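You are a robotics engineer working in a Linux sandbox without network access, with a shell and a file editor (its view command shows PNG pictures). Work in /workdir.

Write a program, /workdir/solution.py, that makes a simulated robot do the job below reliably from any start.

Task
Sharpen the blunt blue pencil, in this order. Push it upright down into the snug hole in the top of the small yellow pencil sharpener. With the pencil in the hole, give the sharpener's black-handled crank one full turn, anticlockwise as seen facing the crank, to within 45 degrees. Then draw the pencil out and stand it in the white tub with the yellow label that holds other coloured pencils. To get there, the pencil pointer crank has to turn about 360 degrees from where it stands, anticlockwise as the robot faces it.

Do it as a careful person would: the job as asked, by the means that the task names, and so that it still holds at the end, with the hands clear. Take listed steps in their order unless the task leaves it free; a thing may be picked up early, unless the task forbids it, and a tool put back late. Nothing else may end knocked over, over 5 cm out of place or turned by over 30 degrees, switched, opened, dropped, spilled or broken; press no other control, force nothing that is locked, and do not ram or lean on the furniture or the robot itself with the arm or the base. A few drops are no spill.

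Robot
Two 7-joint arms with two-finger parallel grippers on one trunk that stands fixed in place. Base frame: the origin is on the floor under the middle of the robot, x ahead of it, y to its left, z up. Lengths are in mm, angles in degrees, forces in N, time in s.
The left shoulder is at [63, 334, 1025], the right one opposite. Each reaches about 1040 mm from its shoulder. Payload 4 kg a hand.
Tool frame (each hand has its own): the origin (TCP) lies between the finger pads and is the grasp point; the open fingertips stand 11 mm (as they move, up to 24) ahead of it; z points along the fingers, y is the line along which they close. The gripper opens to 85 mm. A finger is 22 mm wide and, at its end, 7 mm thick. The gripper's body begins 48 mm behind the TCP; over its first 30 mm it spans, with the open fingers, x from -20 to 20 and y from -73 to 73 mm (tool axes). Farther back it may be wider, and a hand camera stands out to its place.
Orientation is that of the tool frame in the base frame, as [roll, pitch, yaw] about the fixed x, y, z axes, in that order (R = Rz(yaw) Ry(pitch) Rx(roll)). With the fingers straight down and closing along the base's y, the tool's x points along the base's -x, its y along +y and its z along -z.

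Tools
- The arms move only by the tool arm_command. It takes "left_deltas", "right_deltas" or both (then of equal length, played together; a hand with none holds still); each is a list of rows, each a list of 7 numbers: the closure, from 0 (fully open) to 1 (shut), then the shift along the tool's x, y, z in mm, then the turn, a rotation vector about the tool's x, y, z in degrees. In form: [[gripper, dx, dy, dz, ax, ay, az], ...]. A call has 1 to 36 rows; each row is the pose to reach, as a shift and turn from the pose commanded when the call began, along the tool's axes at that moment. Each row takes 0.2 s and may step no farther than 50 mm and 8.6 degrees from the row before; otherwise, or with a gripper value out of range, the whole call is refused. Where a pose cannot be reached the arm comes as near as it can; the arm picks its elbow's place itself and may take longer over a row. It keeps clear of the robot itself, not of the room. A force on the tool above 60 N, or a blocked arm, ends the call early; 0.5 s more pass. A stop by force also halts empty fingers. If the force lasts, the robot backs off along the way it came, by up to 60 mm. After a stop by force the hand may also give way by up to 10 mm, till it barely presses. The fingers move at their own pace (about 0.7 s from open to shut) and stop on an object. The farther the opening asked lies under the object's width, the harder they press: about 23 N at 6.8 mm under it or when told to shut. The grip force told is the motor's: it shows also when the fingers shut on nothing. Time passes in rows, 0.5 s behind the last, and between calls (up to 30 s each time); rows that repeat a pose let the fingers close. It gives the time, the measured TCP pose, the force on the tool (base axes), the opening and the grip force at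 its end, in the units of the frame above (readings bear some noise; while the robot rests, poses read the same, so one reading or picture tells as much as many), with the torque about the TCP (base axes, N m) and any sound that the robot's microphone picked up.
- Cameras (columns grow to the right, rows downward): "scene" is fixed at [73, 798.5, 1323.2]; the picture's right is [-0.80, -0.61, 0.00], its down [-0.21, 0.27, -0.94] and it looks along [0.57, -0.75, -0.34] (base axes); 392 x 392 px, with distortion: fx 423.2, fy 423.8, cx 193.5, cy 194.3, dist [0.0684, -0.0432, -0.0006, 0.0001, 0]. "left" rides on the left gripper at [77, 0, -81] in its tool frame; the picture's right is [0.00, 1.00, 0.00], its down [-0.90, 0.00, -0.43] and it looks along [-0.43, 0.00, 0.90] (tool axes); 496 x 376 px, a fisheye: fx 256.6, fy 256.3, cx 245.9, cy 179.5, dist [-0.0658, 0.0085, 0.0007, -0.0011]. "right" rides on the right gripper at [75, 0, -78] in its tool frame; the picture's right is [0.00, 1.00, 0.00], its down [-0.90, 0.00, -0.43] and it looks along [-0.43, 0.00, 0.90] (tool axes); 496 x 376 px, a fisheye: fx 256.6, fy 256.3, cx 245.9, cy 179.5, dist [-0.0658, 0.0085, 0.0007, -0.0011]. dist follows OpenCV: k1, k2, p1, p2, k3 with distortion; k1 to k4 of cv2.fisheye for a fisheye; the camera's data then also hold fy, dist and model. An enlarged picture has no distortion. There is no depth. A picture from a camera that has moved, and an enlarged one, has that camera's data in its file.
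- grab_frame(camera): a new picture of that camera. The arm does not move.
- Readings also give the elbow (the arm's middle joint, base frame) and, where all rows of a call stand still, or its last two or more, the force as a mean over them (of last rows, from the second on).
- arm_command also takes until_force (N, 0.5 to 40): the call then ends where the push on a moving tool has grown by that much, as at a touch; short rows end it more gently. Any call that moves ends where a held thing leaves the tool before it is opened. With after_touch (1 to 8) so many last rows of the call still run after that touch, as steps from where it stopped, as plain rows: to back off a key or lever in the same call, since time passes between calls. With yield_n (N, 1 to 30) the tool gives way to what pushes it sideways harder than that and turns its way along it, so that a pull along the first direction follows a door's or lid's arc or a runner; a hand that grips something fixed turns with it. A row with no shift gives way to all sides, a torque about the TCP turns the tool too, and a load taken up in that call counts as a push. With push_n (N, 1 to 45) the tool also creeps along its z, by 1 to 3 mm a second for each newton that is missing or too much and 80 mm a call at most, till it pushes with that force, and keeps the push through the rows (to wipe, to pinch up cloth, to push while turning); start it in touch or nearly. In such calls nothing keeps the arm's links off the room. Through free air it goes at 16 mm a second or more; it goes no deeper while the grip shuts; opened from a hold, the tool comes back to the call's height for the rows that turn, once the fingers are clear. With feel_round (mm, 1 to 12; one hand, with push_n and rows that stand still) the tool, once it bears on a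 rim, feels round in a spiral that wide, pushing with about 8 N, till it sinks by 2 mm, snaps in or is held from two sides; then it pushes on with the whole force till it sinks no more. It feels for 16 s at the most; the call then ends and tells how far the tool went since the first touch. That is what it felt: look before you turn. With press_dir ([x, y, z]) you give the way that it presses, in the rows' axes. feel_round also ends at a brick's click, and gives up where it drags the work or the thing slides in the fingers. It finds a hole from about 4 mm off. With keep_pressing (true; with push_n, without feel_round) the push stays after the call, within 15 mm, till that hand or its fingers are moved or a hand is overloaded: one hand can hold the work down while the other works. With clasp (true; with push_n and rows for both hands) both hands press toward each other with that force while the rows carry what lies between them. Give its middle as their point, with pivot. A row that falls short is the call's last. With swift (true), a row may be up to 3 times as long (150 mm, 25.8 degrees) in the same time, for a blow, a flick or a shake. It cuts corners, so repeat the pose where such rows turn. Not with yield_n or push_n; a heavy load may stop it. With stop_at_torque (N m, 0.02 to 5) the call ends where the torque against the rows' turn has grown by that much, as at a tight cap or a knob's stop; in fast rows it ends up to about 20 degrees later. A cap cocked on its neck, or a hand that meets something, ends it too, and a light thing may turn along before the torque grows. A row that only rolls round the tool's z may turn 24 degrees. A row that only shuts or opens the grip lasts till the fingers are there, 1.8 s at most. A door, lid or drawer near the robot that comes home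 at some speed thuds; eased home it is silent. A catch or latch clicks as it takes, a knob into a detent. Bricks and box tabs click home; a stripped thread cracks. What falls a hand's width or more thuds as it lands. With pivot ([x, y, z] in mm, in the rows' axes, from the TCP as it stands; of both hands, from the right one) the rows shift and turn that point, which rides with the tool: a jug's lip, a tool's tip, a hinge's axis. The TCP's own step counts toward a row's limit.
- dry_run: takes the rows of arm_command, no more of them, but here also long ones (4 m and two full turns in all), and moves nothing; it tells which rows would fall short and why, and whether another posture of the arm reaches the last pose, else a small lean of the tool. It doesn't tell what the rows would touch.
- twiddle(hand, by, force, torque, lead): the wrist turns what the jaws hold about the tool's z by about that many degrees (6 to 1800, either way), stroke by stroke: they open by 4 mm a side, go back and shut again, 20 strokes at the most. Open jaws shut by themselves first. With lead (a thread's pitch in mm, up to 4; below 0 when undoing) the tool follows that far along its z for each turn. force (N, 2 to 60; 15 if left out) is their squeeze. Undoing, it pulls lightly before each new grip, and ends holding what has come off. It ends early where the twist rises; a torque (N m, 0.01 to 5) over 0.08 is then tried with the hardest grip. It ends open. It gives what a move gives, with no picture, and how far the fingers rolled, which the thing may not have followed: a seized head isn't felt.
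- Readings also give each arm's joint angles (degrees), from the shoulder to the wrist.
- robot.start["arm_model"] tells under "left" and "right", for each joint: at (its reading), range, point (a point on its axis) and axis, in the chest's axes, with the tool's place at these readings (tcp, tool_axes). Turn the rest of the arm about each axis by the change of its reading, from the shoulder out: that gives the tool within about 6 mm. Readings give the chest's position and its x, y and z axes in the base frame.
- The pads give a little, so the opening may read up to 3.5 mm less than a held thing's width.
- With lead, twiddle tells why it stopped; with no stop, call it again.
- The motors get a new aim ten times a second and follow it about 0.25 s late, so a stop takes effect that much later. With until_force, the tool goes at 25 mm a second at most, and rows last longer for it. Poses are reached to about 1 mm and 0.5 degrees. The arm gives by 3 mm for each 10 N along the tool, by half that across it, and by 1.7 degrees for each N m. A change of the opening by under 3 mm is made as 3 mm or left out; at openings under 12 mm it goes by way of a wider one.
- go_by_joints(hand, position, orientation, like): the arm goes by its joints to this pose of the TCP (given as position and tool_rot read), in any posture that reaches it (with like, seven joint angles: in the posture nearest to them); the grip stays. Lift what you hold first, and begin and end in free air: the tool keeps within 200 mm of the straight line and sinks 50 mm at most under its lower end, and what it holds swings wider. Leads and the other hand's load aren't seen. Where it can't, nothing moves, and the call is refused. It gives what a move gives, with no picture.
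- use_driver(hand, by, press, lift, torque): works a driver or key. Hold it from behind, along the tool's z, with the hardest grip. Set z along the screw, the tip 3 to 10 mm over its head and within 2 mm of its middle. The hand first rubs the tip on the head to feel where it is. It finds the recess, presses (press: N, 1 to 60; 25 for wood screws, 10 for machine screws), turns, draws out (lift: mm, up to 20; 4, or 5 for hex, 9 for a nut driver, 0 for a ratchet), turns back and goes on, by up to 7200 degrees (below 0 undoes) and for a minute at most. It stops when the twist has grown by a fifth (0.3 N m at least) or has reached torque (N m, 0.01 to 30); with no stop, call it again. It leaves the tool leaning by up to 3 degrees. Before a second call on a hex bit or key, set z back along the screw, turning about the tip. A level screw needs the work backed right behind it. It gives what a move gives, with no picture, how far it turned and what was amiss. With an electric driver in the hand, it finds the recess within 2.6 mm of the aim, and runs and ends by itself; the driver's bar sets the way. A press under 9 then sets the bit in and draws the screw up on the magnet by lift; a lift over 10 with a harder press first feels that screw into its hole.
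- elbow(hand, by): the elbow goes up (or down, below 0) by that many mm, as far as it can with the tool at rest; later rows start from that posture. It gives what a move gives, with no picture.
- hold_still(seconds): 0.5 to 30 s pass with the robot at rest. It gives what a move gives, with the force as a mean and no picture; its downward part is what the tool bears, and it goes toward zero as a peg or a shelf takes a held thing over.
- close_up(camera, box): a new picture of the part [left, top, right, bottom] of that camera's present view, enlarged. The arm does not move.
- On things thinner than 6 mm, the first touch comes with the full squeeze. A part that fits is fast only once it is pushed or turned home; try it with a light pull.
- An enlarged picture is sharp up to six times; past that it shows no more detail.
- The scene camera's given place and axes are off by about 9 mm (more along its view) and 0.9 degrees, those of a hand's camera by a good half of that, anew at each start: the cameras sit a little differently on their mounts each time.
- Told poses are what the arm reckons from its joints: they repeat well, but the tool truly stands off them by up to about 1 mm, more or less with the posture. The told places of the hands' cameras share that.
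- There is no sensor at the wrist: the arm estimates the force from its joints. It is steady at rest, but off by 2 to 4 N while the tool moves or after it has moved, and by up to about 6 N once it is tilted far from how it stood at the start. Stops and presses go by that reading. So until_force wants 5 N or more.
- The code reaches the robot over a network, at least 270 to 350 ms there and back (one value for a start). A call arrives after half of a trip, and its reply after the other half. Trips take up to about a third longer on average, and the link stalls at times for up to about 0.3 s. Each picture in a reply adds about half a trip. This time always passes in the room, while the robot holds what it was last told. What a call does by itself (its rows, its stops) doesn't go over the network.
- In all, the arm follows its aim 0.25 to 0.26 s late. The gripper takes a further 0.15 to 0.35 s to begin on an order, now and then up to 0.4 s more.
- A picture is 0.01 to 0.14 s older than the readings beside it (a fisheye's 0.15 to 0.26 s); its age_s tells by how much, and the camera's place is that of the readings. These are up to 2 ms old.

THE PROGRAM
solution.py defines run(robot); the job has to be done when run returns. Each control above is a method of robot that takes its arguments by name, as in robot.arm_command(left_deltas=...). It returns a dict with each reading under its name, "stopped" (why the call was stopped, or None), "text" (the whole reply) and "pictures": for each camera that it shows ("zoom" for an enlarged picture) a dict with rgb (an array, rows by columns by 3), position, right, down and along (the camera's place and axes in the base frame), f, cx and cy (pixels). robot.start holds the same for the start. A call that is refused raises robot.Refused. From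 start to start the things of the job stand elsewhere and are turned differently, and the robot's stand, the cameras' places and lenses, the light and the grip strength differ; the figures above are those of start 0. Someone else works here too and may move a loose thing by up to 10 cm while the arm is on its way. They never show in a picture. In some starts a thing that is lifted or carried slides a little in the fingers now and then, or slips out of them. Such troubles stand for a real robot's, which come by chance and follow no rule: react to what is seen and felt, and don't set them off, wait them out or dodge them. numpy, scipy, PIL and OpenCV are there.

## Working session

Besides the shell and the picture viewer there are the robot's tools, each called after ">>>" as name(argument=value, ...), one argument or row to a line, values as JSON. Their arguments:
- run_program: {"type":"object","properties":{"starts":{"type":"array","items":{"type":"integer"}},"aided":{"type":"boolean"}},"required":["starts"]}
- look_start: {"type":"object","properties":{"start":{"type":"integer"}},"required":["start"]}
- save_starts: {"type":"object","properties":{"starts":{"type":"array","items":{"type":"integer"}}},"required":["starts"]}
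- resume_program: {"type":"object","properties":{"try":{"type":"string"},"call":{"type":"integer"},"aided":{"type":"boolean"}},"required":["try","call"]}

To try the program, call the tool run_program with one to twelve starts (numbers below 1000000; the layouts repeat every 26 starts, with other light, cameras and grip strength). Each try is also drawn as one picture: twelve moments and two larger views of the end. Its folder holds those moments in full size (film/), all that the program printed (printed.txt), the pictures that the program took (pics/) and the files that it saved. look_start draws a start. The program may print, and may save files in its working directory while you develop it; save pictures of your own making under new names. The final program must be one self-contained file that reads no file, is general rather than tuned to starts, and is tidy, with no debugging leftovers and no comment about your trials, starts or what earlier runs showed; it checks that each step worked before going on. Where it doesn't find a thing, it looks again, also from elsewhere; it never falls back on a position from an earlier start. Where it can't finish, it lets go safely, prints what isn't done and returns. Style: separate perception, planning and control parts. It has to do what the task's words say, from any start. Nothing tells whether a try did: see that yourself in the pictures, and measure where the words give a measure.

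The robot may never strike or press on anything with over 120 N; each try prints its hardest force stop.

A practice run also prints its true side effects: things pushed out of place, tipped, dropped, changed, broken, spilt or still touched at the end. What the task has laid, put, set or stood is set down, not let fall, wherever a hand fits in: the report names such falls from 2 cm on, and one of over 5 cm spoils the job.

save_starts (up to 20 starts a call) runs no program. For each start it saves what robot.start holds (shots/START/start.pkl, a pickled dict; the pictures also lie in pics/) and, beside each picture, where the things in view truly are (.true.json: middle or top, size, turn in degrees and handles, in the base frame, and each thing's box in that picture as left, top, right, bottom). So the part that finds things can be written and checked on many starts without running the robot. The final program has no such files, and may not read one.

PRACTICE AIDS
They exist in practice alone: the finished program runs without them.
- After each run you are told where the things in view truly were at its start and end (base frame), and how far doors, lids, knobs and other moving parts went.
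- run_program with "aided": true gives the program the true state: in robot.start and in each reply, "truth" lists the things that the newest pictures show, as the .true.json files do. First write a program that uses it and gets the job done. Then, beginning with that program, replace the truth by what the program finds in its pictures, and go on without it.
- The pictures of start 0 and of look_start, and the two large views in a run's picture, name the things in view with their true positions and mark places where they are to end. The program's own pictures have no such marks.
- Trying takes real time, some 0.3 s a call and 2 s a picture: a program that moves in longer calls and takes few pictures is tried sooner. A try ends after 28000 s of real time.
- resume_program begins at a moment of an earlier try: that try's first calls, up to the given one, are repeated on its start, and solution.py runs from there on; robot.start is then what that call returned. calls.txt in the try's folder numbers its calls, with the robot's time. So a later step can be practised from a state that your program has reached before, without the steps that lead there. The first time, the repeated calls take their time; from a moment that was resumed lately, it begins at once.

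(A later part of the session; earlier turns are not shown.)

```bash
cd /workdir && cat dev/p_kin.py dev/p_plan.py dev/p_ctl.py
```

```text
# ---------------------------------------------------------------- planning

class Kinematics:
    """One arm's joint model, to tell which poses it reaches and in what posture."""

    def __init__(self, start, side):
        model = start["arm_model"][side]
        origin, axes = np.array(start["chest position"]), np.array(start["chest axes"])
        self.at = np.array(model["at"])
        self.axes = unit(np.array(model["axis"]) @ axes)
        self.points = origin + np.array(model["point"]) @ axes
        self.low, self.high = np.array(model["range"]).T
        self.tool = Pose(origin + np.array(model["tcp"]) @ axes,
                         Rotation.from_matrix((np.array(model["tool_axes"]) @ axes).T).as_matrix())
        self.shoulder = self.points[1]
        self.wrist_to_tcp = np.linalg.norm(self.tool.p - self.points[5])
        self.span = np.linalg.norm(self.points[3] - self.shoulder) + np.linalg.norm(self.points[5] - self.points[3])

    def forward(self, joints):
        """The tool's pose and its Jacobian (mm and radians per radian)."""
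        steps = Rotation.from_rotvec(self.axes * np.radians(joints - self.at)[:, None]).as_matrix()
        R, t, axes, points = np.eye(3), np.zeros(3), [], []
        for step, axis, point in zip(steps, self.axes, self.points):
            axes.append(R @ axis)
            points.append(R @ point + t)
            R, t = R @ step, t + R @ (point - step @ point)
        pose = Pose(R @ self.tool.p + t, R @ self.tool.R)
        return pose, np.hstack([np.cross(axes, pose.p - np.array(points)), axes]).T

    def spare_reach(self, pose):
        return self.span - np.linalg.norm(pose.p - self.wrist_to_tcp * pose.R[:, 2] - self.shoulder)

    def suits(self, pose):
        """Whether the arm is neither stretched out nor folded up."""
        return 8 < self.spare_reach(pose) < 0.54 * self.span

    def drawn_in(self, pose):
        """The pose, moved level toward the shoulder until it is in reach."""
        for _ in range(100):
            if self.spare_reach(pose) > 15:
                break
            pose = shifted(pose, -3 * level(self.bearing(pose.p)))
        return pose

    def bearing(self, point):
        return heading_of(point - self.shoulder)

    def solve(self, pose, seed):
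        """Joint angles for the pose, near the seed and with the elbow up; None if there are none."""
        joints, scale = np.array(seed, float), np.repeat([1 / 300, 1.0], 3)
        for k in range(60):
            now, jacobian = self.forward(joints)
            error = scale * np.r_[pose.p - now.p, Rotation.from_matrix(pose.R @ now.R.T).as_rotvec()]
            if k > 8 and np.linalg.norm(error) < 0.004:
                return joints
            J = jacobian * scale[:, None]
            inverse = J.T @ np.linalg.inv(J @ J.T + 0.002 * np.eye(6))
            wish = np.zeros(7)
            wish[2] = -0.4 * np.radians(joints[2]) * (k < 25)
            step = np.degrees(inverse @ (error - J @ wish) + wish)
            joints = np.clip(joints + step / max(1.0, np.abs(step).max() / 25), self.low + 4, self.high - 4)
        return None

    def postures(self, pose, now):
        """The postures for a pose; first those that keep off the joints' ends and ask little motion."""
        swing = wrap(self.bearing(backed(pose, self.wrist_to_tcp).p) - self.bearing(self.points[5]))
        first = self.at[0] + np.sign(self.axes[0][2]) * swing
        seeds = [now] + [[first, 40, 0, 80, 0, pitch, roll] for pitch in (60, -60) for roll in (-120, 0, 120)]
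        found = [q for q in (self.solve(pose, seed) for seed in seeds) if q is not None]

        def cost(q):
            cramped = np.maximum(0, 40 - np.minimum(q - self.low, self.high - q))[[4, 6]].sum()
            return np.abs(q - now).sum() + 8 * cramped + 4 * abs(q[2]) + 10 * max(0, -q[1]) + 300 * (q[5] < 0)
        found.sort(key=cost)
        return [q for k, q in enumerate(found) if all(np.abs(q - better).max() > 60 for better in found[:k])]


Solid = namedtuple("Solid", "a b radius")          # a cylinder with flat ends
Station = namedtuple("Station", "angle pose gripped")


class Scene:
    """What is known of the things on the table."""

    def __init__(self):
        self.table = self.hole = self.crank = self.tub = None
        self.standing = None                       # the pencil, while it stands in the hole

    def solids(self, but=()):
        found = {}
        if self.hole is not None:
            foot = self.hole - TURRET_HEIGHT * UP
            found["sharpener"] = [Solid(foot, self.hole, TURRET_RADIUS),
                                  Solid(foot, foot + BODY_HEIGHT * UP, BODY_RADIUS)]
        if self.crank:
            ends = [handle_point(self.crank, self.crank.angle, out) for out in HANDLE_SPAN]
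            found["handle"] = [Solid(*ends, HANDLE_WIDTH / 2)]
        if self.standing:
            found["pencil"] = [Solid(*self.standing, PENCIL_WIDTH / 2)]
        if self.tub:
            mouth = self.tub.mouth
            found["tub"] = [Solid(mouth - TUB_HEIGHT * UP, mouth, TUB_RADIUS)]
            found["tub"] += [Solid(mouth + 48 * level(h), mouth + 62 * level(h) + 60 * UP, 3) for h in self.tub.taken]
        return [solid for name, solids in found.items() if name not in but for solid in solids]

    def clearance(self, poses, width, but=(), held=None):
        """The least distance of the hand at these poses, and of a pencil it holds, from the table and the things."""
        outline = np.vstack([hand_outline(width), *(np.linspace(*held, 18) if held else [])])
        points = np.vstack([pose.p + outline @ pose.R.T for pose in poses])
        least = 100.0 if "table" in but or self.table is None else min(100.0, points[:, 2].min() - self.table)
        for a, b, radius in self.solids(but):
            length, along = np.linalg.norm(b - a), unit(b - a)
            station = (points - a) @ along
            aside = np.sqrt(np.maximum(((points - a) ** 2).sum(axis=1) - station ** 2, 0)) - radius
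            beyond = abs(station - length / 2) - length / 2
            gaps = np.hypot(np.maximum(aside, 0), np.maximum(beyond, 0)) + np.minimum(np.maximum(aside, beyond), 0)
            least = min(least, gaps.min())
        return least


@lru_cache
def hand_outline(width):
    """Points on the outside of the fingers, the hand and its camera, in tool axes."""
    half, knuckle = width / 2, max(width / 2 + 30, 58)
    stations = [FINGERTIP, -13, -30, -48, -78, -90, -250]
    sizes = [(11, half + 7), (11, half + 10), (14, half + 28), (20, knuckle), (22, knuckle), (42, 45), (42, 42)]
    points = list(product((50, 75, 100), (-25, 0, 25), (-62, -85, -110)))
    for z in [*np.arange(FINGERTIP, -100, -8), *range(-110, -250, -20)]:
        x, y = (np.interp(-z, -np.array(stations), size) for size in zip(*sizes))
        points += product((-x, 0, x), np.linspace(-y, y, 7) if z < -30 else (-y, -half, half, y), [z])
    return np.array(points)


def cheapest(options, what):
    """The plan with the least cost, of (cost, plan) pairs."""
    if not options:
        raise Trouble(f"no clear way was found {what}")
    DBG('plan', what, len(options), min(o[0] for o in options))  # DBG
    return min(options, key=lambda option: option[0])[1]


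def survey_poses(arm):
    """High poses over this arm's side of the table, with the camera turned differently in each."""
    side = arm.outward
    return [Pose(np.array([x, side * y, z], float), hand_axes(side * heading, tilt, side * roll))
            for x, y, z, heading, tilt, roll in ((540, 260, 1080, 0, 0, 180), (580, 240, 1080, 0, 15, 90),
                                                 (620, 340, 1040, -45, 45, 0), (620, 220, 1060, 0, 25, 0))]


def search_poses(arm, near):
    """Poses that show this arm's side of the table from above, part by part, beginning near a point."""
    places = [np.array([500.0 + 180 * (k % 2), arm.outward * (90 * k - 30), 1130]) for k in range(7)]
    places.sort(key=lambda place: np.linalg.norm(place - near))
    return [Pose(place, hand_axes(arm.model.bearing(place) * 0.7, 32)) for place in places]


def rest_pose(arm):
    return Pose(np.array([520.0, arm.outward * 380, 1130.0]), hand_axes(0, 25))


def plan_view(arm, scene, target, heading, elevation, distance):
    """A pose from which the camera looks at the target about as asked."""
    dip = np.degrees(np.arcsin(-arm.camera.R[0, 2]))
    for aside, steeper, farther in sorted(product((0, 8, -8, 16, -16), (0, 6, 12, -6, -12), (0, 30, 60)),
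                                          key=lambda c: abs(c[0]) + abs(c[1]) + c[2] / 5):
        R = hand_axes(heading + aside, 90 - elevation - steeper + dip)
        pose = Pose(target - R @ ((distance + farther) * arm.camera.R[:, 2] + arm.camera.p), R)
        if arm.model.suits(pose) and scene.clearance([pose], FULL_OPENING) > 30:
            return pose
    raise Trouble("no place was found to look from")


def pinch_pose(scene, rod, grip, pitch, roll, lean):
    """The fingertips astride the pencil at `grip` from its tip, pitched toward the tip, and just off the table."""
    along = unit(rod.b - rod.a)
    heading = heading_of(along)
    R = turn(along, lean) @ turn_between(level(heading), along) @ hand_axes(heading, -pitch, roll)
    pose = backed(Pose(rod.a + grip * along, R), PINCH)
    lowest = pose.p[2] + FINGERTIP * R[2, 2] - 11 * (abs(R[2, 0]) + abs(R[2, 1]))
    return shifted(pose, max(0.0, scene.table + 1 - lowest) * UP)


def plan_pick(arms, scene, rod):
    """The arm and pose to pinch the loose pencil, and the pencil from tip to top. Its first end is the better tip."""
    choices = product(arms, (0, 1), (92, 110, 128, 146), (0, 15, 30, 45), (0, 180), range(-15, 16, 5))
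    options = []
    for arm, reverse, grip, pitch, roll, lean in choices:
        pencil = Rod(*rod[::-1]) if reverse else rod
        pose = pinch_pose(scene, pencil, grip, pitch, roll, lean)
        sight = unit(max(in_tool(pencil, pose), key=lambda end: end[0]) - arm.camera.p) @ arm.camera.R
        spare = min(arm.model.spare_reach(backed(pose, by)) for by in (12, -10))
        if -sight[1] > np.sin(np.radians(36)) or spare < 8:
            continue
        twist = abs(wrap(heading_of(np.cross(UP, pose.R[:, 1])) - arm.model.bearing(pose.p)))
        beyond = (pose.p + hand_outline(22) @ pose.R.T)[:, 0].max() - scene.hole[0] - 140
        cost = (40 * reverse + 30 * (arm.side == "right") + 2 * abs(lean) + pitch / 2 + grip / 10 + 10 * (roll == 0)
                + max(0, twist - 130) + max(0, beyond) / 2 + max(0, 25 - spare) / 2)
        options.append((cost, arm, pose, pencil))
    options.sort(key=lambda option: option[0])
    for needed, (_, arm, pose, pencil) in product((8, 1), options):
        clear = scene.clearance([pose, backed(pose, 60)], 22, but=["table"]) > needed
        if clear and insertions(arm, scene, in_tool(pencil, pose)):
            DBG('pick', arm.side, _, pose.p, pose.R[:, 2], pose.R[:, 0], in_tool(pencil, pose))  # DBG
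            return arm, pose, pencil
    raise Trouble("no clear way was found to pick up the pencil")


def upright_at(foot, held, R):
    """The pose, turned as little as may be from R, that holds the pencil upright with its lower end at the foot."""
    R = turn_between(R @ unit(held.b - held.a), UP) @ R
    return Pose(foot - R @ held.a, R)


def insertions(arm, scene, held):
    """The tool axes with which the hand can bring the pencil down into the hole from its own side, with their costs."""
    options, roll = [], 0 if held.b[0] > held.a[0] else 180
    for heading in range(30, 101, 8):
        poses = [upright_at(scene.hole + rise * UP, held, hand_axes(-arm.outward * heading, 90, roll))
                 for rise in (30, -HOLE_DEPTH)]
        poses.append(backed(poses[-1], 70))
        room = scene.clearance(poses, 30)
        if room > 4 and all(map(arm.model.suits, poses)):
            options.append((abs(heading - 62) / 4 - min(room, 20), poses[0].R))
    return options


def crank_stations(crank, sweep, roll, tilt, out):
    """The hand's way round, with the hand rolled about the crank's axis by a fixed angle.

    Across the top and the bottom, loose fingers push the handle. Along the sides they have to grip it, and as it
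    rolls on a pad there, the hand goes farther than the handle does.
    """
    rolling = np.arange(45, 151, 5)
    heights = CRANK_RADIUS * np.cos(np.radians(rolling)) + HANDLE_WIDTH / 2 * np.radians(rolling.mean() - rolling)
    spin = turn(crank.axis, roll)
    R, stations = spin @ hand_axes(heading_of(-crank.axis), tilt), []
    for angle in crank.angle + np.linspace(0, sweep, int(abs(sweep) / 5) + 2):
        phase = np.sign(sweep) * (angle - roll)
        height = np.interp(phase, np.r_[rolling, rolling + 180], np.r_[heights, -heights], period=360)
        offset = CRANK_RADIUS * np.sin(np.radians(angle - roll)) * np.cross(crank.axis, UP) + height * UP
        pose = backed(Pose(crank.hub + out * crank.axis + spin @ offset, R), 5)
        stations.append(Station(angle, pose, 45 <= phase % 180 <= 141))
    return stations


def plan_cranking(arms, scene, sweep):
    """The arm and the stations that take the handle round by the sweep."""
    options = []
    for arm, roll, tilt, out in product(arms, (0, 15, -15, 30, -30), (50, 40), (90, 102)):
        stations = crank_stations(scene.crank, sweep, roll, tilt, out)
        poses = [station.pose for station in stations[::3]]
        if not all(map(arm.model.suits, poses + [backed(poses[0], 60)])):
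            continue
        room = scene.clearance(poses, LOOSE_GRIP, but=["handle"])
        if room > 2:
            cost = (50 - tilt) / 10 + abs(roll) / 10 + (out - 90) / 10 + 4 * (arm.side == "left") - min(room, 14)
            options.append((cost, (arm, stations)))
    return cheapest(options, "to turn the crank")


def plan_top_grip(arm, rod):
    """The pose that takes the standing pencil just under its top, from aslant above."""
    along = unit(rod.b - rod.a)
    R = turn_between(UP, along) @ hand_axes(arm.model.bearing(rod.b), 30)
    return backed(Pose(rod.b - 15 * along, R), 9)


def plan_standing(arm, scene, held):
    """The upright pose with the pencil's foot on the tub's floor, and the turn that leans it toward free rim."""
    tub, options = scene.tub, []
    floor, bearing = tub.mouth - (TUB_HEIGHT - TUB_FLOOR) * UP, arm.model.bearing(tub.mouth)
    for heading, aside in product(range(0, 360, 6), (0, 35, -35, 70, -70)):
        free = np.abs(wrap(tub.taken - heading)).min()
        if free < 30:
            continue
        foot, lean = floor - 8 * level(heading), turn(level(heading + 90), 22)
        upright = upright_at(foot, held, hand_axes(bearing + aside, 30))
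        leaning = swung(upright, lean, foot)
        poses = [upright, between(upright, leaning, 0.5), leaning, backed(leaning, 50)]
        if not all(map(arm.model.suits, poses + [shifted(upright, 190 * UP)])):
            continue
        room = scene.clearance(poses, 22)
        if room > 3:
            away = max(0, abs(wrap(heading - bearing - 180)) - 60)
            options.append((away / 4 + abs(aside) / 15 - min(free, 55) / 2 - 2 * min(room, 12), (upright, lean)))
    return cheapest(options, "to stand the pencil in the tub")


def carrying_bow(scene, start, goal):
    """How far to bow a way so that what is carried stays well over the table, as far in as the sharpener."""
    return np.clip(scene.hole[0] + 30 - (start.p[0] + goal.p[0]) / 2, 0, np.linalg.norm(goal.p - start.p) / 4)


def routes(model, start, joints, goal, posture, bow):
    """Ways from one pose to another, bowed away from the robot: a flat one, higher ones, and that of the joints."""
    shares = np.linspace(0, 1, 13)[1:-1]
    by_joints = [model.forward(joints + t * (posture - joints))[0] for t in shares]
    for bulge in np.array([(bow, 0, rise) for rise in (0, 60, 130)]):
        yield [model.drawn_in(Pose(between(start, goal, t).p + np.sin(np.pi * t) ** 0.5 * bulge, pose.R))
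               for t, pose in zip(shares, by_joints)] + [goal]
    yield by_joints + [goal]


def eased(poses, pace):
    """Rows along the poses that start and end gently, at most `pace` mm apart."""
    lengths = [max(np.linalg.norm(b.p - a.p) / pace, angle_of(a.R.T @ b.R) / min(8.0, pace / 3), 1e-6)
               for a, b in zip(poses, poses[1:])]
    marks = np.r_[0, np.cumsum(lengths)]
    count = int(np.ceil(marks[-1])) + 3
    speed = np.minimum(np.minimum(np.arange(1, count + 1), np.arange(count, 0, -1)), 4)
    rows = []
    for s in np.cumsum(speed) / speed.sum() * marks[-1]:
        k = min(np.searchsorted(marks, s), len(lengths)) - 1
        rows.append(between(poses[k], poses[k + 1], (s - marks[k]) / lengths[k]))
    return rows + [poses[-1]]


# ---------------------------------------------------------------- control

class Arm:
    """Motion, grip and camera of one hand."""

    def __init__(self, robot, side, scene):
        self.robot, self.side, self.scene = robot, side, scene
        self.outward = 1.0 if side == "left" else -1.0
        self.model = Kinematics(robot.start, side)
        self.reading = robot.start
        self.aim = self.pose
        self.closure = 0.0
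        self.held = None                           # the pencil in tool axes, while this hand holds it
        self.mount = np.zeros(6)
        self.lens = robot.start["pictures"][side]
        told = View(self.lens)
        self.camera = Pose(self.aim.R.T @ (told.eye - self.aim.p), self.aim.R.T @ told.R)

    @property
    def pose(self):
        R = Rotation.from_euler("xyz", self.reading[self.side + "_tool_rot"], degrees=True).as_matrix()
        return Pose(np.array(self.reading[self.side + "_position"], float), R)

    @property
    def width(self):
        return self.reading[self.side + "_width"]

    @property
    def joints(self):
        return np.array(self.reading[self.side + "_joint angles"], float)

    def grips(self, width):
        return self.closure == 1 and abs(self.width - width) < 3.5

    def rows(self, poses):
        rows = []
        for pose in poses:
            spin = Rotation.from_matrix(self.aim.R.T @ pose.R).as_rotvec(degrees=True)
            rows.append([float(x) for x in (self.closure, *(self.aim.R.T @ (pose.p - self.aim.p)), *spin)])
        return {self.side + "_deltas": rows}

    def settle(self):
        self.reading = self.robot.hold_still(seconds=0.5)
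        self.aim = self.pose

    def follow(self, poses, **options):
        """Plays the poses as rows. True if the hand got to the last one."""
        for first in range(0, len(poses), MAX_ROWS):
            part = poses[first:first + MAX_ROWS]
            self.reading = self.robot.arm_command(**self.rows(part), **options)
            self.aim = part[-1]
            if self.reading["stopped"] or "short" in self.reading["text"]:
                DBG('stop', self.side, self.reading["stopped"] or self.reading["text"][:300], self.pose.p, self.reading[self.side + '_contact_force'])  # DBG
                self.settle()
                return False
        return True

    def can_follow(self, poses):
        text = self.robot.dry_run(**self.rows(poses))["text"]
        DBG('dry', self.side, text[:300], self.joints) if "fall short" in text else 0  # DBG
        return "fall short" not in text

    def move(self, *poses, pace=35.0):
        if not self.follow(eased([self.aim, *poses], pace)):
            raise Trouble(f"the {self.side} hand was stopped on its way")
        if np.linalg.norm(self.pose.p - self.aim.p) > 2.5:
            DBG('rebase', self.pose.p - self.aim.p)  # DBG
            self.settle()

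    def touch(self, direction, distance, force=6.0, step=2.0):
        """Creeps along the direction until the hand meets something. True if it did."""
        steps = np.linspace(0, distance, int(distance / step) + 2)[1:]
        return not self.follow([shifted(self.aim, s * direction) for s in steps], until_force=force)

    def travel(self, goal, then=()):
        """A long move through free air, into a posture from which the arm can go on through the poses `then`."""
        def room(poses):
            return self.scene.clearance(poses, self.width, held=self.held)
        needed = min(25.0, room([self.aim, goal]) - 5)
        bow = carrying_bow(self.scene, self.aim, goal) if self.held else 0.0
        clear = []
        for posture in self.model.postures(goal, self.joints):
            ways = list(routes(self.model, self.aim, self.joints, goal, posture, bow))
            for way in ways:
                if room(way) >= needed and self.can_follow([*way, *then]):
                    return self.move(*way, pace=20.0 if self.held else 35.0)
            if room(ways[-1]) >= needed:
                clear.append(posture)
        if not any(self.go_by_joints(goal, posture) for posture in clear):
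            raise Trouble(f"the {self.side} hand has no clear way")

    def go_by_joints(self, goal, posture):
        """True if the robot found a way there."""
        DBG('JOINTS', self.side, self.joints, posture)  # DBG
        angles = Rotation.from_matrix(goal.R @ turn([1, 1, 1], 0.01)).as_euler("xyz", degrees=True)
        try:
            self.robot.go_by_joints(hand=self.side, position=goal.p.tolist(), orientation=angles.tolist(),
                                    like=posture.tolist())
        except self.robot.Refused:
            return False
        self.settle()
        return True

    def park(self):
        """Goes out of the other arm's way and brings the elbow back up."""
        if np.linalg.norm(self.aim.p - rest_pose(self).p) > 10:
            self.travel(rest_pose(self))
        if abs(self.joints[2]) > 25 or self.joints[5] < 0:
            for posture in self.model.postures(self.aim, self.joints)[:1]:
                self.go_by_joints(self.aim, posture)

    def open_to(self, width):
        self.closure = 1.0 - width / FULL_OPENING
        self.follow([self.aim])

    def lift(self, height, pace=20.0):
        self.move(self.model.drawn_in(shifted(self.aim, height * UP)), pace=pace)

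    def let_go(self):
        """Opens a little, backs off along the fingers and opens fully."""
        if self.closure == 1:
            self.open_to(max(22.0, self.width + 14))
        self.held = None
        self.follow(eased([self.aim, self.model.drawn_in(backed(self.aim, 65))], 12.0))
        self.open_to(FULL_OPENING)

    def check_hold(self):
        if not self.grips(PENCIL_WIDTH):
            raise Trouble("the pencil slipped out of the fingers")

    def look(self):
        return View(self.robot.grab_frame(camera=self.side)["pictures"][self.side], self.mount)

    def look_closely(self, target, radius):
        """An enlarged view of what lies within the radius of the target."""
        pose = self.pose
        axes = dict(zip(("right", "down", "along"), (pose.R @ self.camera.R).T))
        view = View({**self.lens, **axes, "position": pose.p + pose.R @ self.camera.p}, self.mount)
        half = np.clip(view.focus[0] * radius / np.linalg.norm(target - view.eye), 36, 150)
        middle = np.clip(view.pixels(target), half, np.array(view.rgb.shape[1::-1]) - 1 - half)
        box = [int(round(x)) for x in (*(middle - half), *(middle + half))]
        return View(self.robot.close_up(camera=self.side, box=box)["pictures"]["zoom"], self.mount)

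    def face(self, target, heading, elevation, distance):
        self.travel(plan_view(self, self.scene, target, heading, elevation, distance))
```

```bash
cd /workdir && cat dev/p_job.py dev/dbg.py; cat dev/ds.py dev/t9.py dev/t10.py show.sh dev/ed.py
```

```text
class Job:
    """The steps of the job. Each one checks its outcome and raises Trouble if that is not as meant."""

    def __init__(self, robot):
        self.scene = Scene()
        self.left, self.right = self.arms = [Arm(robot, side, self.scene) for side in ("left", "right")]
        self.pencil = None                         # from tip to top, where it was last known to be
        self.taken_at = None                       # the hand's pose as it took the pencil
        self.bound_for_tub = False                 # whether the right hand holds the pencil by its top
        self.turned = 0.0                          # by the crank
        self.blue_in_tub = None                    # how much blue the tub showed without the pencil
        self.done = False

    @property
    def sharpened(self):
        return abs(self.turned - 360) < 25

    @property
    def pencil_is_in_tub(self):
        return self.sharpened and self.scene.tub.blue > self.blue_in_tub

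    def other(self, arm):
        return self.left if arm is self.right else self.right

    def carry_on(self):
        """Looks how things stand and does what is left of the job."""
        if self.scene.table is None:
            self.survey()
        self.inspect_tub()
        if not self.bound_for_tub and not self.pencil_is_in_tub:
            self.sharpen()
            self.draw_out()
        if self.bound_for_tub:
            self.stand_in_tub()
            self.inspect_tub()
        self.done = self.pencil_is_in_tub
        if not self.done:
            raise Trouble("the pencil is not seen in the tub")

    def sharpen(self):
        """Ends with the pencil standing in the hole and the crank turned."""
        self.inspect_sharpener()
        if not self.scene.standing:
            self.insert(self.pick_up())
            self.inspect_sharpener()
        if self.scene.standing and not self.sharpened:
            self.inspect_tub()
            self.blue_in_tub = self.scene.tub.blue
            self.turn_crank()
            self.inspect_sharpener()
        if not self.scene.standing:
            raise Trouble("the pencil does not stand in the hole")
        if not self.sharpened:
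            raise Trouble(f"the crank has turned by {self.turned:.0f} degrees")

    # ------------------------------------------------------------ looking

    def survey(self):
        """Calibrates both cameras on the table's marks and finds the things roughly."""
        views, heights = [], []
        for arm in self.arms:
            seen = []
            for pose in survey_poses(arm):
                arm.travel(pose)
                seen.append(arm.look())
            arm.mount, height = calibrate(seen)
            views += [View(view.picture, arm.mount) for view in seen]
            heights.append(height)
            arm.park()
        if np.ptp(heights) > 10:
            raise Trouble("the cameras disagree on the table's height")
        scene = self.scene
        scene.table = np.mean(heights)
        scene.hole, mouth = (best_spot(spot, views, scene.table) for spot in (spot_turret, spot_tub))
        scene.tub = None if mouth is None else Tub(mouth, np.arange(0, 360, 20), 0)
        self.pencil = tip_first(find_loose_pencil(views, scene.table), None)

    def search(self, find, what, near):
        """Looks over the table part by part, beginning near a point, until `find` makes something of the views."""
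        views = []
        for arm in sorted(self.arms, key=lambda arm: -arm.outward * near[1]):
            self.other(arm).park()
            for pose in search_poses(arm, near):
                arm.travel(pose)
                views.append(arm.look())
                found = find(views, self.scene.table)
                if found is not None:
                    return found
        raise Trouble(f"{what} was not found")

    def inspect_tub(self):
        """Brings the right camera straight above the tub, following it if it has moved."""
        arm, scene = self.right, self.scene
        mouth = scene.tub.mouth if scene.tub else None
        for _ in range(4):
            if mouth is None:
                mouth = self.search(partial(best_spot, spot_tub), "the tub", arm.aim.p)
                self.left.park()
            arm.face(mouth, arm.model.bearing(mouth), 86, 350)
            expected, mouth = mouth, best_spot(spot_tub, [arm.look()], scene.table)
            if mouth is not None and np.linalg.norm(mouth - expected) < 15:
                tub, mouth = find_tub(arm.look_closely(mouth, 85), mouth), None
                if tub:
                    scene.tub = tub
                    TRUTH('tub', tub.mouth)  # DBG
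                    return
        raise Trouble("the tub was not made out")

    def check_tub(self):
        found = spot_tub(self.right.look(), self.scene.table)
        DBG('stayed', found)  # DBG
        if np.linalg.norm(found.at - self.scene.tub.mouth) > 10:
            raise Trouble("the tub is not where it was")

    def inspect_sharpener(self):
        """Sights the hole, the crank and the pencil, if that stands in the hole, from three sides."""
        arm, scene = self.right, self.scene
        if scene.hole is None:
            scene.hole = self.search(partial(best_spot, spot_turret), "the sharpener", np.zeros(3))
            self.left.park()
        low, high = [], []
        for heading, elevation, distance in ((20, 84, 340), (100, 48, 310), (46, 58, 310)):
            arm.face(scene.hole, heading, elevation, distance)
            low.append(arm.look_closely(scene.hole - [35, 0, 25], 105))
            if elevation < 70:
                high.append(arm.look_closely(scene.hole + 60 * UP, 110))
        if not scene.crank:
            scene.hole = hole_from(low, scene.hole)
            if scene.hole is None:
                raise Trouble("the sharpener's hole was not made out")
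        TRUTH('hole', scene.hole)  # DBG
        scene.standing = find_standing_pencil(high, scene.hole)
        TRUTH('standing', scene.standing)  # DBG
        crank = find_crank(low, scene.hole)
        if crank is None:
            raise Trouble("the crank was not made out")
        if scene.crank:
            self.turned += wrap(crank.angle - scene.crank.angle)
        scene.crank = crank
        TRUTH('crank', crank.angle, self.turned)  # DBG

    def sight_held_pencil(self, arm, sides):
        """The pencil that hangs over the hole, measured against the hole by the other hand's camera."""
        hole, watcher = self.scene.hole, self.other(arm)
        expected = in_room(arm.held, arm.pose)
        along = unit(expected.b - expected.a)
        guess = Rod(expected.a - 25 * along, expected.a + ((arm.pose.p - expected.a) @ along - 25) * along)
        sightings = []
        for heading, elevation in sides:
            watcher.face(hole, -watcher.outward * heading, elevation, 300)
            view = anchored(watcher.look_closely(hole + 35 * UP, 75), hole)
            sightings.append(view and sight_rod(view, guess, PENCIL_WIDTH, is_blue, 25.0))
        if not all(sightings):
            raise Trouble("the pencil was not made out over the hole")
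        tip, above = rod_from(sightings, PENCIL_WIDTH)
        TRUTH('held', tip - hole, unit(above - tip), tip - expected.a)  # DBG
        return Rod(tip, tip + PENCIL_LENGTH * unit(above - tip))

    # ------------------------------------------------------------ handling

    def pick_up(self):
        """Takes the pencil off the table, looking for it anew if it has moved. Gives the arm that holds it."""
        scene = self.scene
        for _ in range(4):
            rod = self.search(find_loose_pencil, "the pencil", self.pencil.a if self.pencil else scene.hole)
            self.pencil = tip_first(rod, self.pencil)
            TRUTH('lying', self.pencil)  # DBG
            arm, pose, rod = plan_pick(self.arms, scene, self.pencil)
            self.other(arm).park()
            arm.travel(arm.model.drawn_in(shifted(backed(pose, 50), 70 * UP)), then=[backed(pose, 12), pose])
            seen = sight_again(arm.look(), rod)
            TRUTH('again', seen)  # DBG
            if seen and self.pinch(arm, shifted(pose, (seen.a + seen.b - rod.a - rod.b) / 2), seen):
                return arm
        raise Trouble("the pencil could not be picked up")

    def pinch(self, arm, pose, rod):
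        """Feels for the table, shuts the fingers and lifts. True if they hold the pencil."""
        arm.open_to(22)
        arm.move(arm.model.drawn_in(backed(pose, 50)), backed(pose, 12), pace=20.0)
        if arm.touch(pose.R[:, 2], 22, step=1.5):
            DBG('touch', arm.pose.p, pose.p)  # DBG
            arm.move(backed(arm.aim, 0.8 - 7 * abs(pose.R[2, 1])))
        arm.open_to(0)
        DBG('width', arm.width)  # DBG
        arm.held = pinched_pencil(arm.look(), arm.pose, rod) if arm.grips(PENCIL_WIDTH) else None
        DBG('pinched', arm.held)  # DBG
        if not arm.held:
            arm.let_go()
            arm.lift(80)
            return False
        self.taken_at = arm.aim
        arm.lift(30, pace=12.0)
        arm.lift(100)
        arm.check_hold()
        return True

    def insert(self, arm):
        scene = self.scene
        axes = cheapest(insertions(arm, scene, arm.held), "to put the pencil in the hole")
        hover = upright_at(scene.hole + 32 * UP, arm.held, axes)
        deep = shifted(hover, -(32 + HOLE_DEPTH) * UP)
        arm.travel(shifted(hover, [20, arm.outward * 110, 15]), then=[hover, deep, backed(deep, 70)])
        arm.move(hover, pace=15.0)
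        sides = [(46, 56), (100, 48)]
        for _ in range(8):
            arm.check_hold()
            rod = self.sight_held_pencil(arm, sides)
            sides.reverse()
            arm.held = in_tool(rod, arm.aim)
            off, slant = rod.a - scene.hole, unit(rod.b - rod.a)
            if np.linalg.norm(off[:2]) < 1.1 and np.linalg.norm(slant[:2]) < 0.02 and self.push_home(arm, off[2]):
                scene.standing = in_room(arm.held, arm.pose)
                arm.let_go()
                arm.park()
                return
            arm.move(upright_at(scene.hole + 18 * UP, arm.held, arm.aim.R), pace=6.0)
        raise Trouble("the pencil did not go into the hole")

    def push_home(self, arm, height):
        """Lowers the pencil from that height over the hole. True if it went in; else it is lifted again."""
        start, depth = arm.aim, -height
        for force in (6.0, 9.0):
            if depth < HOLE_DEPTH - 5:
                arm.touch(-UP, HOLE_DEPTH + 8 - depth, force)
                arm.check_hold()
                depth = start.p[2] - arm.pose.p[2] - height
                TRUTH('depth', depth)  # DBG
        if depth < HOLE_DEPTH / 2:
            arm.move(start, pace=8.0)
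        return depth >= HOLE_DEPTH / 2

    def turn_crank(self):
        scene = self.scene
        arm, stations = plan_cranking(self.arms, scene, 362 - self.turned)
        first = stations[0].pose
        DBG('cranking', arm.side, first.p, first.R[:, 2])  # DBG
        if arm is self.left:
            self.right.park()
        arm.travel(backed(first, 70), then=[station.pose for station in stations[::6]])
        arm.open_to(42)
        arm.move(backed(first, 38))
        if arm.touch(first.R[:, 2], 38, force=8.0, step=4.0):
            raise Trouble("the hand met something on its way to the handle")
        self.grip_handle(arm)
        for gripped, leg in groupby(stations[1:], key=lambda station: station.gripped):
            if gripped:
                self.grip_handle(arm)
            else:
                arm.open_to(LOOSE_GRIP)
            leg = list(leg)
            arrived = arm.follow([station.pose for station in leg], until_force=30.0)
            angle = min(leg, key=lambda station: np.linalg.norm(station.pose.p - arm.aim.p)).angle
            self.turned += angle - scene.crank.angle
            scene.crank = scene.crank._replace(angle=angle)
            DBG('crank', self.turned, arm.width, arm.reading[arm.side + '_contact_force'], arm.pose.p - arm.aim.p)  # DBG
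            if not arrived:
                raise Trouble("the crank resisted")
        arm.let_go()
        if arm is self.left:
            arm.park()

    @staticmethod
    def grip_handle(arm):
        arm.open_to(0)
        if not arm.grips(HANDLE_WIDTH):
            raise Trouble("the fingers are not on the crank's handle")

    def draw_out(self):
        arm, rod = self.right, self.scene.standing
        along = unit(rod.b - rod.a)
        pose = plan_top_grip(arm, rod)
        arm.travel(backed(pose, 65), then=[pose, shifted(pose, 110 * along)])
        arm.open_to(40)
        arm.move(pose, pace=12.0)
        arm.open_to(0)
        DBG('width', arm.width)  # DBG
        if not arm.grips(PENCIL_WIDTH):
            raise Trouble("the fingers missed the pencil's top")
        arm.held, self.taken_at = in_tool(Rod(rod.b - PENCIL_LENGTH * along, rod.b), pose), pose
        if arm.touch(along, HOLE_DEPTH + 12, force=15.0, step=4.0):
            raise Trouble("the pencil did not come out of the hole")
        self.scene.standing, self.bound_for_tub = None, True
        arm.lift(58, pace=15.0)
        arm.check_hold()

    def stand_in_tub(self):
        """Lowers the pencil upright until it meets the tub's floor, leans it almost onto the rim and lets go."""
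        arm = self.right
        upright, lean = plan_standing(arm, self.scene, arm.held)
        foot = in_room(arm.held, upright).a
        leaning = swung(upright, lean, foot)
        DBG('standing', foot, lean @ UP, upright.R[:, 2])  # DBG
        arm.travel(shifted(upright, 185 * UP), then=[upright, leaning])
        self.check_tub()
        if arm.touch(-UP, 95, force=7.0, step=5.0):
            raise Trouble("the pencil did not get into the tub's mouth")
        self.check_tub()
        met = arm.touch(-UP, 70, force=7.0, step=5.0) or arm.touch(-UP, 45)
        arm.check_hold()
        early = arm.pose.p[2] - upright.p[2]
        TRUTH('floor', met, early)  # DBG
        if not met or early > 35:
            raise Trouble("the pencil did not reach the tub's floor")
        self.check_tub()
        arm.move(shifted(leaning, (early + 1.5) * UP), pace=6.0)
        self.bound_for_tub = False
        arm.let_go()

    def free_hands(self, for_good):
        """Opens and parks the hands. A held pencil is put back, unless it is bound for the tub and tries are left."""
        for arm in self.arms:
            arm.settle()
            if arm.held and arm.grips(PENCIL_WIDTH) and not self.scene.standing:
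                arm.lift(np.clip(self.scene.table + 190 - in_room(arm.held, arm.aim).a[2], 0, 190))
                if self.bound_for_tub and not for_good:
                    return
                arm.travel(arm.model.drawn_in(shifted(self.taken_at, 120 * UP)))
                arm.lift(-65)
                arm.touch(unit(self.taken_at.p - arm.aim.p), 65)
            if arm.held:
                self.pencil = in_room(arm.held, arm.pose)
            if arm.closure > 0:
                arm.let_go()
        self.bound_for_tub = False
        for arm in self.arms:
            arm.park()


def run(robot):
    robot = WRAP(robot)  # DBG
    job = Job(robot)
    for tries_left in reversed(range(8)):
        for step in (job.carry_on, partial(job.free_hands, for_good=not tries_left)):
            try:
                step()
            except (Trouble, robot.Refused, np.linalg.LinAlgError) as trouble:
                print(f"Trouble: {trouble}")
        if job.done:
            print("The pencil is sharpened and stands in the tub.")
            return
    print("Not done: " + ("" if job.sharpened else "sharpening the pencil and ") + "standing the pencil in the tub.")


_T = {}
def DBG(*a):
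    with np.printoptions(suppress=True, precision=2, linewidth=250):
        print('  %5.1f' % _T.get('clock', 0), *[round(float(x), 2) if isinstance(x, (float, np.floating)) else x for x in a])
def TRUTH(what, *a):
    key = {'tub': 'pencil tub', 'hole': 'pencil pointer hole', 'crank': 'pencil pointer crank'}.get(what, 'blunt pencil')
    t = _T.get(key, {})
    DBG(what.upper(), *a, '| true', {k: t[k] for k in ('centre', 'top', 'now', 'tilt', 'foot_top_z') if k in t})
_MODEL = {'left': {'at': [34.21, 3.61, 2.35, 77.21, -0.13, 99.19, 148.13], 'range': [[-175.0, 175.0], [-126.0, 126.0], [-175.0, 175.0], [2.0, 145.0], [-175.0, 175.0], [-117.0, 117.0], [-175.0, 175.0]], 'point': [[60.0, 330.0, -128.4], [63.0, 334.4, 0.0], [77.6, 332.3, 210.0], [85.1, 319.4, 419.9], [256.5, 205.3, 453.1], [345.2, 149.9, 470.0], [345.1, 149.8, 302.6]], 'axis': [[0.0, 0.0, -1.0], [0.5623, 0.827, 0.0], [0.052, -0.0354, 0.998], [0.528, 0.8493, 0.0026], [0.8382, -0.5215, 0.1595], [0.5283, 0.8491, 0.0004], [0.0001, 0.0004, -1.0]], 'slides': [False, False, False, False, False, False, False], 'tcp': [345.1, 149.9, 160.5], 'tool_axes': [[-1.0, 0.0002, -0.0001], [0.0002, 1.0, 0.0004], [0.0001, 0.0004, -1.0]]}, 'right': {'at': [33.26, 10.16, -4.82, 67.49, 0.92, 102.39, 142.18], 'range': [[-175.0, 175.0], [-126.0, 126.0], [-175.0, 175.0], [2.0, 145.0], [-175.0, 175.0], [-117.0, 117.0], [-175.0, 175.0]], 'point': [[60.0, -330.0, -128.4], [62.9, -334.5, 0.0], [97.5, -319.5, 207.1], [124.6, -294.1, 414.3], [281.5, -164.3, 459.0], [363.2, -100.7, 481.7], [363.1, -100.7, 314.3]], 'axis': [[0.0, 0.0, 1.0], [-0.5484, 0.8362, 0.0], [-0.1476, -0.0968, -0.9843], [-0.6156, 0.7879, 0.0148], [-0.7717, -0.5988, -0.2144], [-0.6129, 0.7902, -0.0009], [-0.0004, 0.0008, 1.0]], 'slides': [False, False, False, False, False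, False, False], 'tcp': [363.2, -100.8, 172.2], 'tool_axes': [[-1.0, 0.0004, -0.0004], [0.0004, 1.0, -0.0008], [0.0004, -0.0008, -1.0]]}}
def WRAP(robot):
    st = robot.start
    if 'arm_model' not in st:
        st = dict(robot.hold_still(seconds=0.5)); st['arm_model'] = _MODEL
        st['pictures'] = {s: robot.grab_frame(camera=s)['pictures'][s] for s in ('left', 'right')}
    class W:
        start = st; Refused = robot.Refused
        def __getattr__(s, n):
            def f(**k):
                r = getattr(robot, n)(**k)
                if 'clock' in r: _T['clock'] = r['clock']
                for t in r.get('truth', []):
                    if t['name'] != 'blunt pencil' or t['centre'][0] < 880: _T[t['name']] = t
                return r
            return f
    return W()
exec(open('dev/off.py').read())
for f in ('p_const','p_geom','p_view','p_cal','p_find'): exec(open(f'dev/{f}.py').read())
import sys,time,pickle,re
np.set_printoptions(suppress=True,precision=2,linewidth=200)
DBG=lambda *a:None
C=pickle.load(open('/tmp/cal2.pkl','rb')) if os.path.exists('/tmp/cal2.pkl') else {}
def mounts(r):
    for side in('left','right'):
        if (r,side) not in C:
            fs=sorted(glob.glob(f'{r}/pics/*_{side}.png'))[1:5]
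            C[r,side]=calibrate([View(loadpic(f)) for f in fs]); pickle.dump(C,open('/tmp/cal2.pkl','wb'))
    return {s:C[r,s][0] for s in('left','right')}
def tub_truth(r):
    if os.path.exists(r+'/truth.json'): return np.array(json.load(open(r+'/truth.json'))['tub'][:2],float)
    m=re.search(r"TUB .*'centre': \[([-\d.]+), ([-\d.]+)",open(r+'/printed.txt').read())
    return np.array([float(m[1]),float(m[2])])
exec(open('dev/ds.py').read())
for r in sorted(glob.glob('runs/013_*'))+sorted(glob.glob('runs/012_*')):
    M=mounts(r)
    views=[View(loadpic(f),M[s]) for s in('left','right') for f in sorted(glob.glob(f'{r}/pics/*_{s}.png'))[1:5]]
    t=time.time(); rod=tip_first(find_loose_pencil(views,780.),None); t=time.time()-t
    print(r,rod and (rod.a,rod.b),'%.1f'%t,[[int(np.linalg.norm(s.b-s.a)) for s in blue_streaks(v,780.)] for v in views])
exec(open('dev/ds.py').read())
ims=[]
for r in ('runs/013_start6','runs/013_start3','runs/013_start4'):
    M=mounts(r)
    for f in sorted(glob.glob(f'{r}/pics/*_left.png'))[1:5]:
        v=View(loadpic(f),M['left']); x,y=np.meshgrid(np.arange(700,800,1.),np.arange(220,500,1.),indexing='ij'); g=np.dstack([x,y,0*x+783.75])
        c=v.colours(g); m=is_blue(c)
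        ims.append(np.vstack([c[...,::-1],np.dstack([m*255]*3)]).astype(np.uint8))
        k=np.argmax((c[...,2]-c[...,0])[:,140]); print(r,c[k-6:k+7:2,140].round().astype(int).tolist(),m[:,140].sum())
cv2.imwrite('/tmp/m.png',cv2.resize(np.vstack([np.hstack(ims[i:i+4]) for i in(0,4,8)]),None,fx=1.5,fy=1.5))
#!/bin/bash
# show.sh dir [pattern]
grep -v "circle\| rod \| spot \| tub \[\|rough\|crank \[\| plan " $1/printed.txt | sed -e "s/array//g; s/stopped in row.*as far along as the tool got/touch/; s/'//g" | cut -c1-210
import re
def sub(f,a,b):
    s=open(f).read(); assert s.count(a)==1,(f,a,s.count(a)); open(f,'w').write(s.replace(a,b))
def redef(f,name,new,indent=''):
    s=open(f).read()
    m=re.search(r'^%sdef %s\(.*?(?=^%s(?:def |@|# ---)|^class |^def |\Z)'%(indent,name,indent),s,re.S|re.M)
    assert m,(f,name)
    tail=re.search(r'\n*\Z',m[0])[0]
    open(f,'w').write(s[:m.start()]+(new.rstrip('\n')+tail if new else '')+s[m.end():])
F,P,K,C,J,CO='dev/p_find.py','dev/p_plan.py','dev/p_kin.py','dev/p_ctl.py','dev/p_job.py','dev/p_const.py'
```

```bash
cd /workdir && ls shots | head -30 | tr '\n' ' '; ls shots/0 shots/0/pics; cat > dev/t11.py <<'E'
import pickle,numpy as np
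np.set_printoptions(suppress=True,precision=2,linewidth=200)
for s in range(26):
    try: st=pickle.load(open(f'shots/{s}/start.pkl','rb'))
    except Exception as e: print(s,e); continue
    o=[]
    for side in('left','right'):
        im=st['pictures'][side]['rgb'].astype(float)
        fl=np.median(im[20:150,100:400].reshape(-1,3),axis=0)
        al=np.median(im.reshape(-1,3),axis=0)
        px=im.reshape(-1,3); px=px[(px.min(1)>25)&(px.max(1)<250)]
        r=np.median(np.log(px/px[:,[1]]),axis=0)
        o+= [fl.round(), (fl/fl[1])[[0,2]], np.exp(r)[[0,2]]]
    print(s,*o)
E
python3 dev/t11.py
```

```text
0 1 10 11 12 13 14 15 16 17 18 19 2 20 21 22 23 24 25 3 4 5 6 7 8 9 shots/0:
pics
start.pkl

shots/0/pics:
000_left.json
000_left.png
000_left.true.json
000_right.json
000_right.png
000_right.true.json
000_scene.json
000_scene.png
000_scene.true.json
0 [143. 133. 113.] [1.08 0.85] [1.06 0.87] [135. 122. 102.] [1.11 0.84] [1.08 0.85]
1 [114. 108.  92.] [1.06 0.85] [1.04 0.88] [135. 126. 107.] [1.07 0.85] [1.05 0.87]
2 [138. 132. 117.] [1.05 0.89] [1.04 0.9 ] [143. 136. 117.] [1.05 0.86] [1.04 0.88]
3 [161. 157. 142.] [1.03 0.9 ] [1.02 0.92] [127. 128. 116.] [0.99 0.91] [0.98 0.92]
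4 [164. 152. 130.] [1.08 0.86] [1.06 0.87] [123. 118. 104.] [1.04 0.88] [1.02 0.89]
5 [161. 157. 138.] [1.03 0.88] [1.02 0.88] [143. 148. 134.] [0.97 0.91] [0.96 0.92]
6 [130. 108.  84.] [1.2  0.78] [1.18 0.79] [130. 125. 104.] [1.04 0.83] [1.02 0.85]
7 [122. 121. 105.] [1.01 0.87] [1.   0.89] [136. 128. 107.] [1.06 0.84] [1.03 0.89]
8 [118. 110.  88.] [1.07 0.8 ] [1.06 0.83] [94. 91. 75.] [1.03 0.82] [1.03 0.84]
9 [167. 158. 140.] [1.06 0.89] [1.05 0.89] [172. 170. 153.] [1.01 0.9 ] [0.99 0.93]
10 [142. 148. 140.] [0.96 0.95] [0.95 0.96] [160. 155. 143.] [1.03 0.92] [1.03 0.93]
11 [143. 131. 108.] [1.09 0.82] [1.07 0.84] [155. 148. 126.] [1.05 0.85] [1.02 0.89]
12 [121. 116.  97.] [1.04 0.84] [1.04 0.87] [159. 166. 147.] [0.96 0.89] [0.95 0.91]
13 [141. 137. 123.] [1.03 0.9 ] [1.03 0.91] [135. 133. 116.] [1.02 0.87] [1.01 0.89]
14 [102.  98.  84.] [1.04 0.86] [1.03 0.88] [99. 99. 82.] [1.   0.83] [0.99 0.84]
15 [133. 127. 109.] [1.05 0.86] [1.04 0.87] [136. 136. 123.] [1.  0.9] [0.99 0.92]
16 [130. 124. 107.] [1.05 0.86] [1.04 0.88] [119. 115. 102.] [1.03 0.89] [1.01 0.89]
17 [171. 143. 115.] [1.2 0.8] [1.18 0.82] [148. 146. 129.] [1.01 0.88] [1.01 0.9 ]
18 [141. 139. 122.] [1.01 0.88] [1.01 0.9 ] [143. 141. 128.] [1.01 0.91] [1.   0.92]
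19 [142. 133. 110.] [1.07 0.83] [1.06 0.84] [148. 142. 115.] [1.04 0.81] [1.04 0.83]
20 [152. 144. 122.] [1.06 0.85] [1.05 0.87] [143. 138. 118.] [1.04 0.86] [1.02 0.87]
21 [150. 137. 114.] [1.09 0.83] [1.07 0.85] [140. 132. 109.] [1.06 0.83] [1.05 0.86]
22 [135. 132. 112.] [1.02 0.85] [1.01 0.86] [108. 108.  96.] [1.   0.89] [0.99 0.89]
23 [147. 146. 136.] [1.01 0.93] [1.   0.95] [134. 131. 119.] [1.02 0.91] [1.01 0.93]
24 [126. 123. 112.] [1.02 0.91] [1.03 0.91] [129. 126. 110.] [1.02 0.87] [1.02 0.88]
25 [141. 134. 113.] [1.05 0.84] [1.04 0.85] [128. 125. 105.] [1.02 0.84] [1.01 0.86]
```

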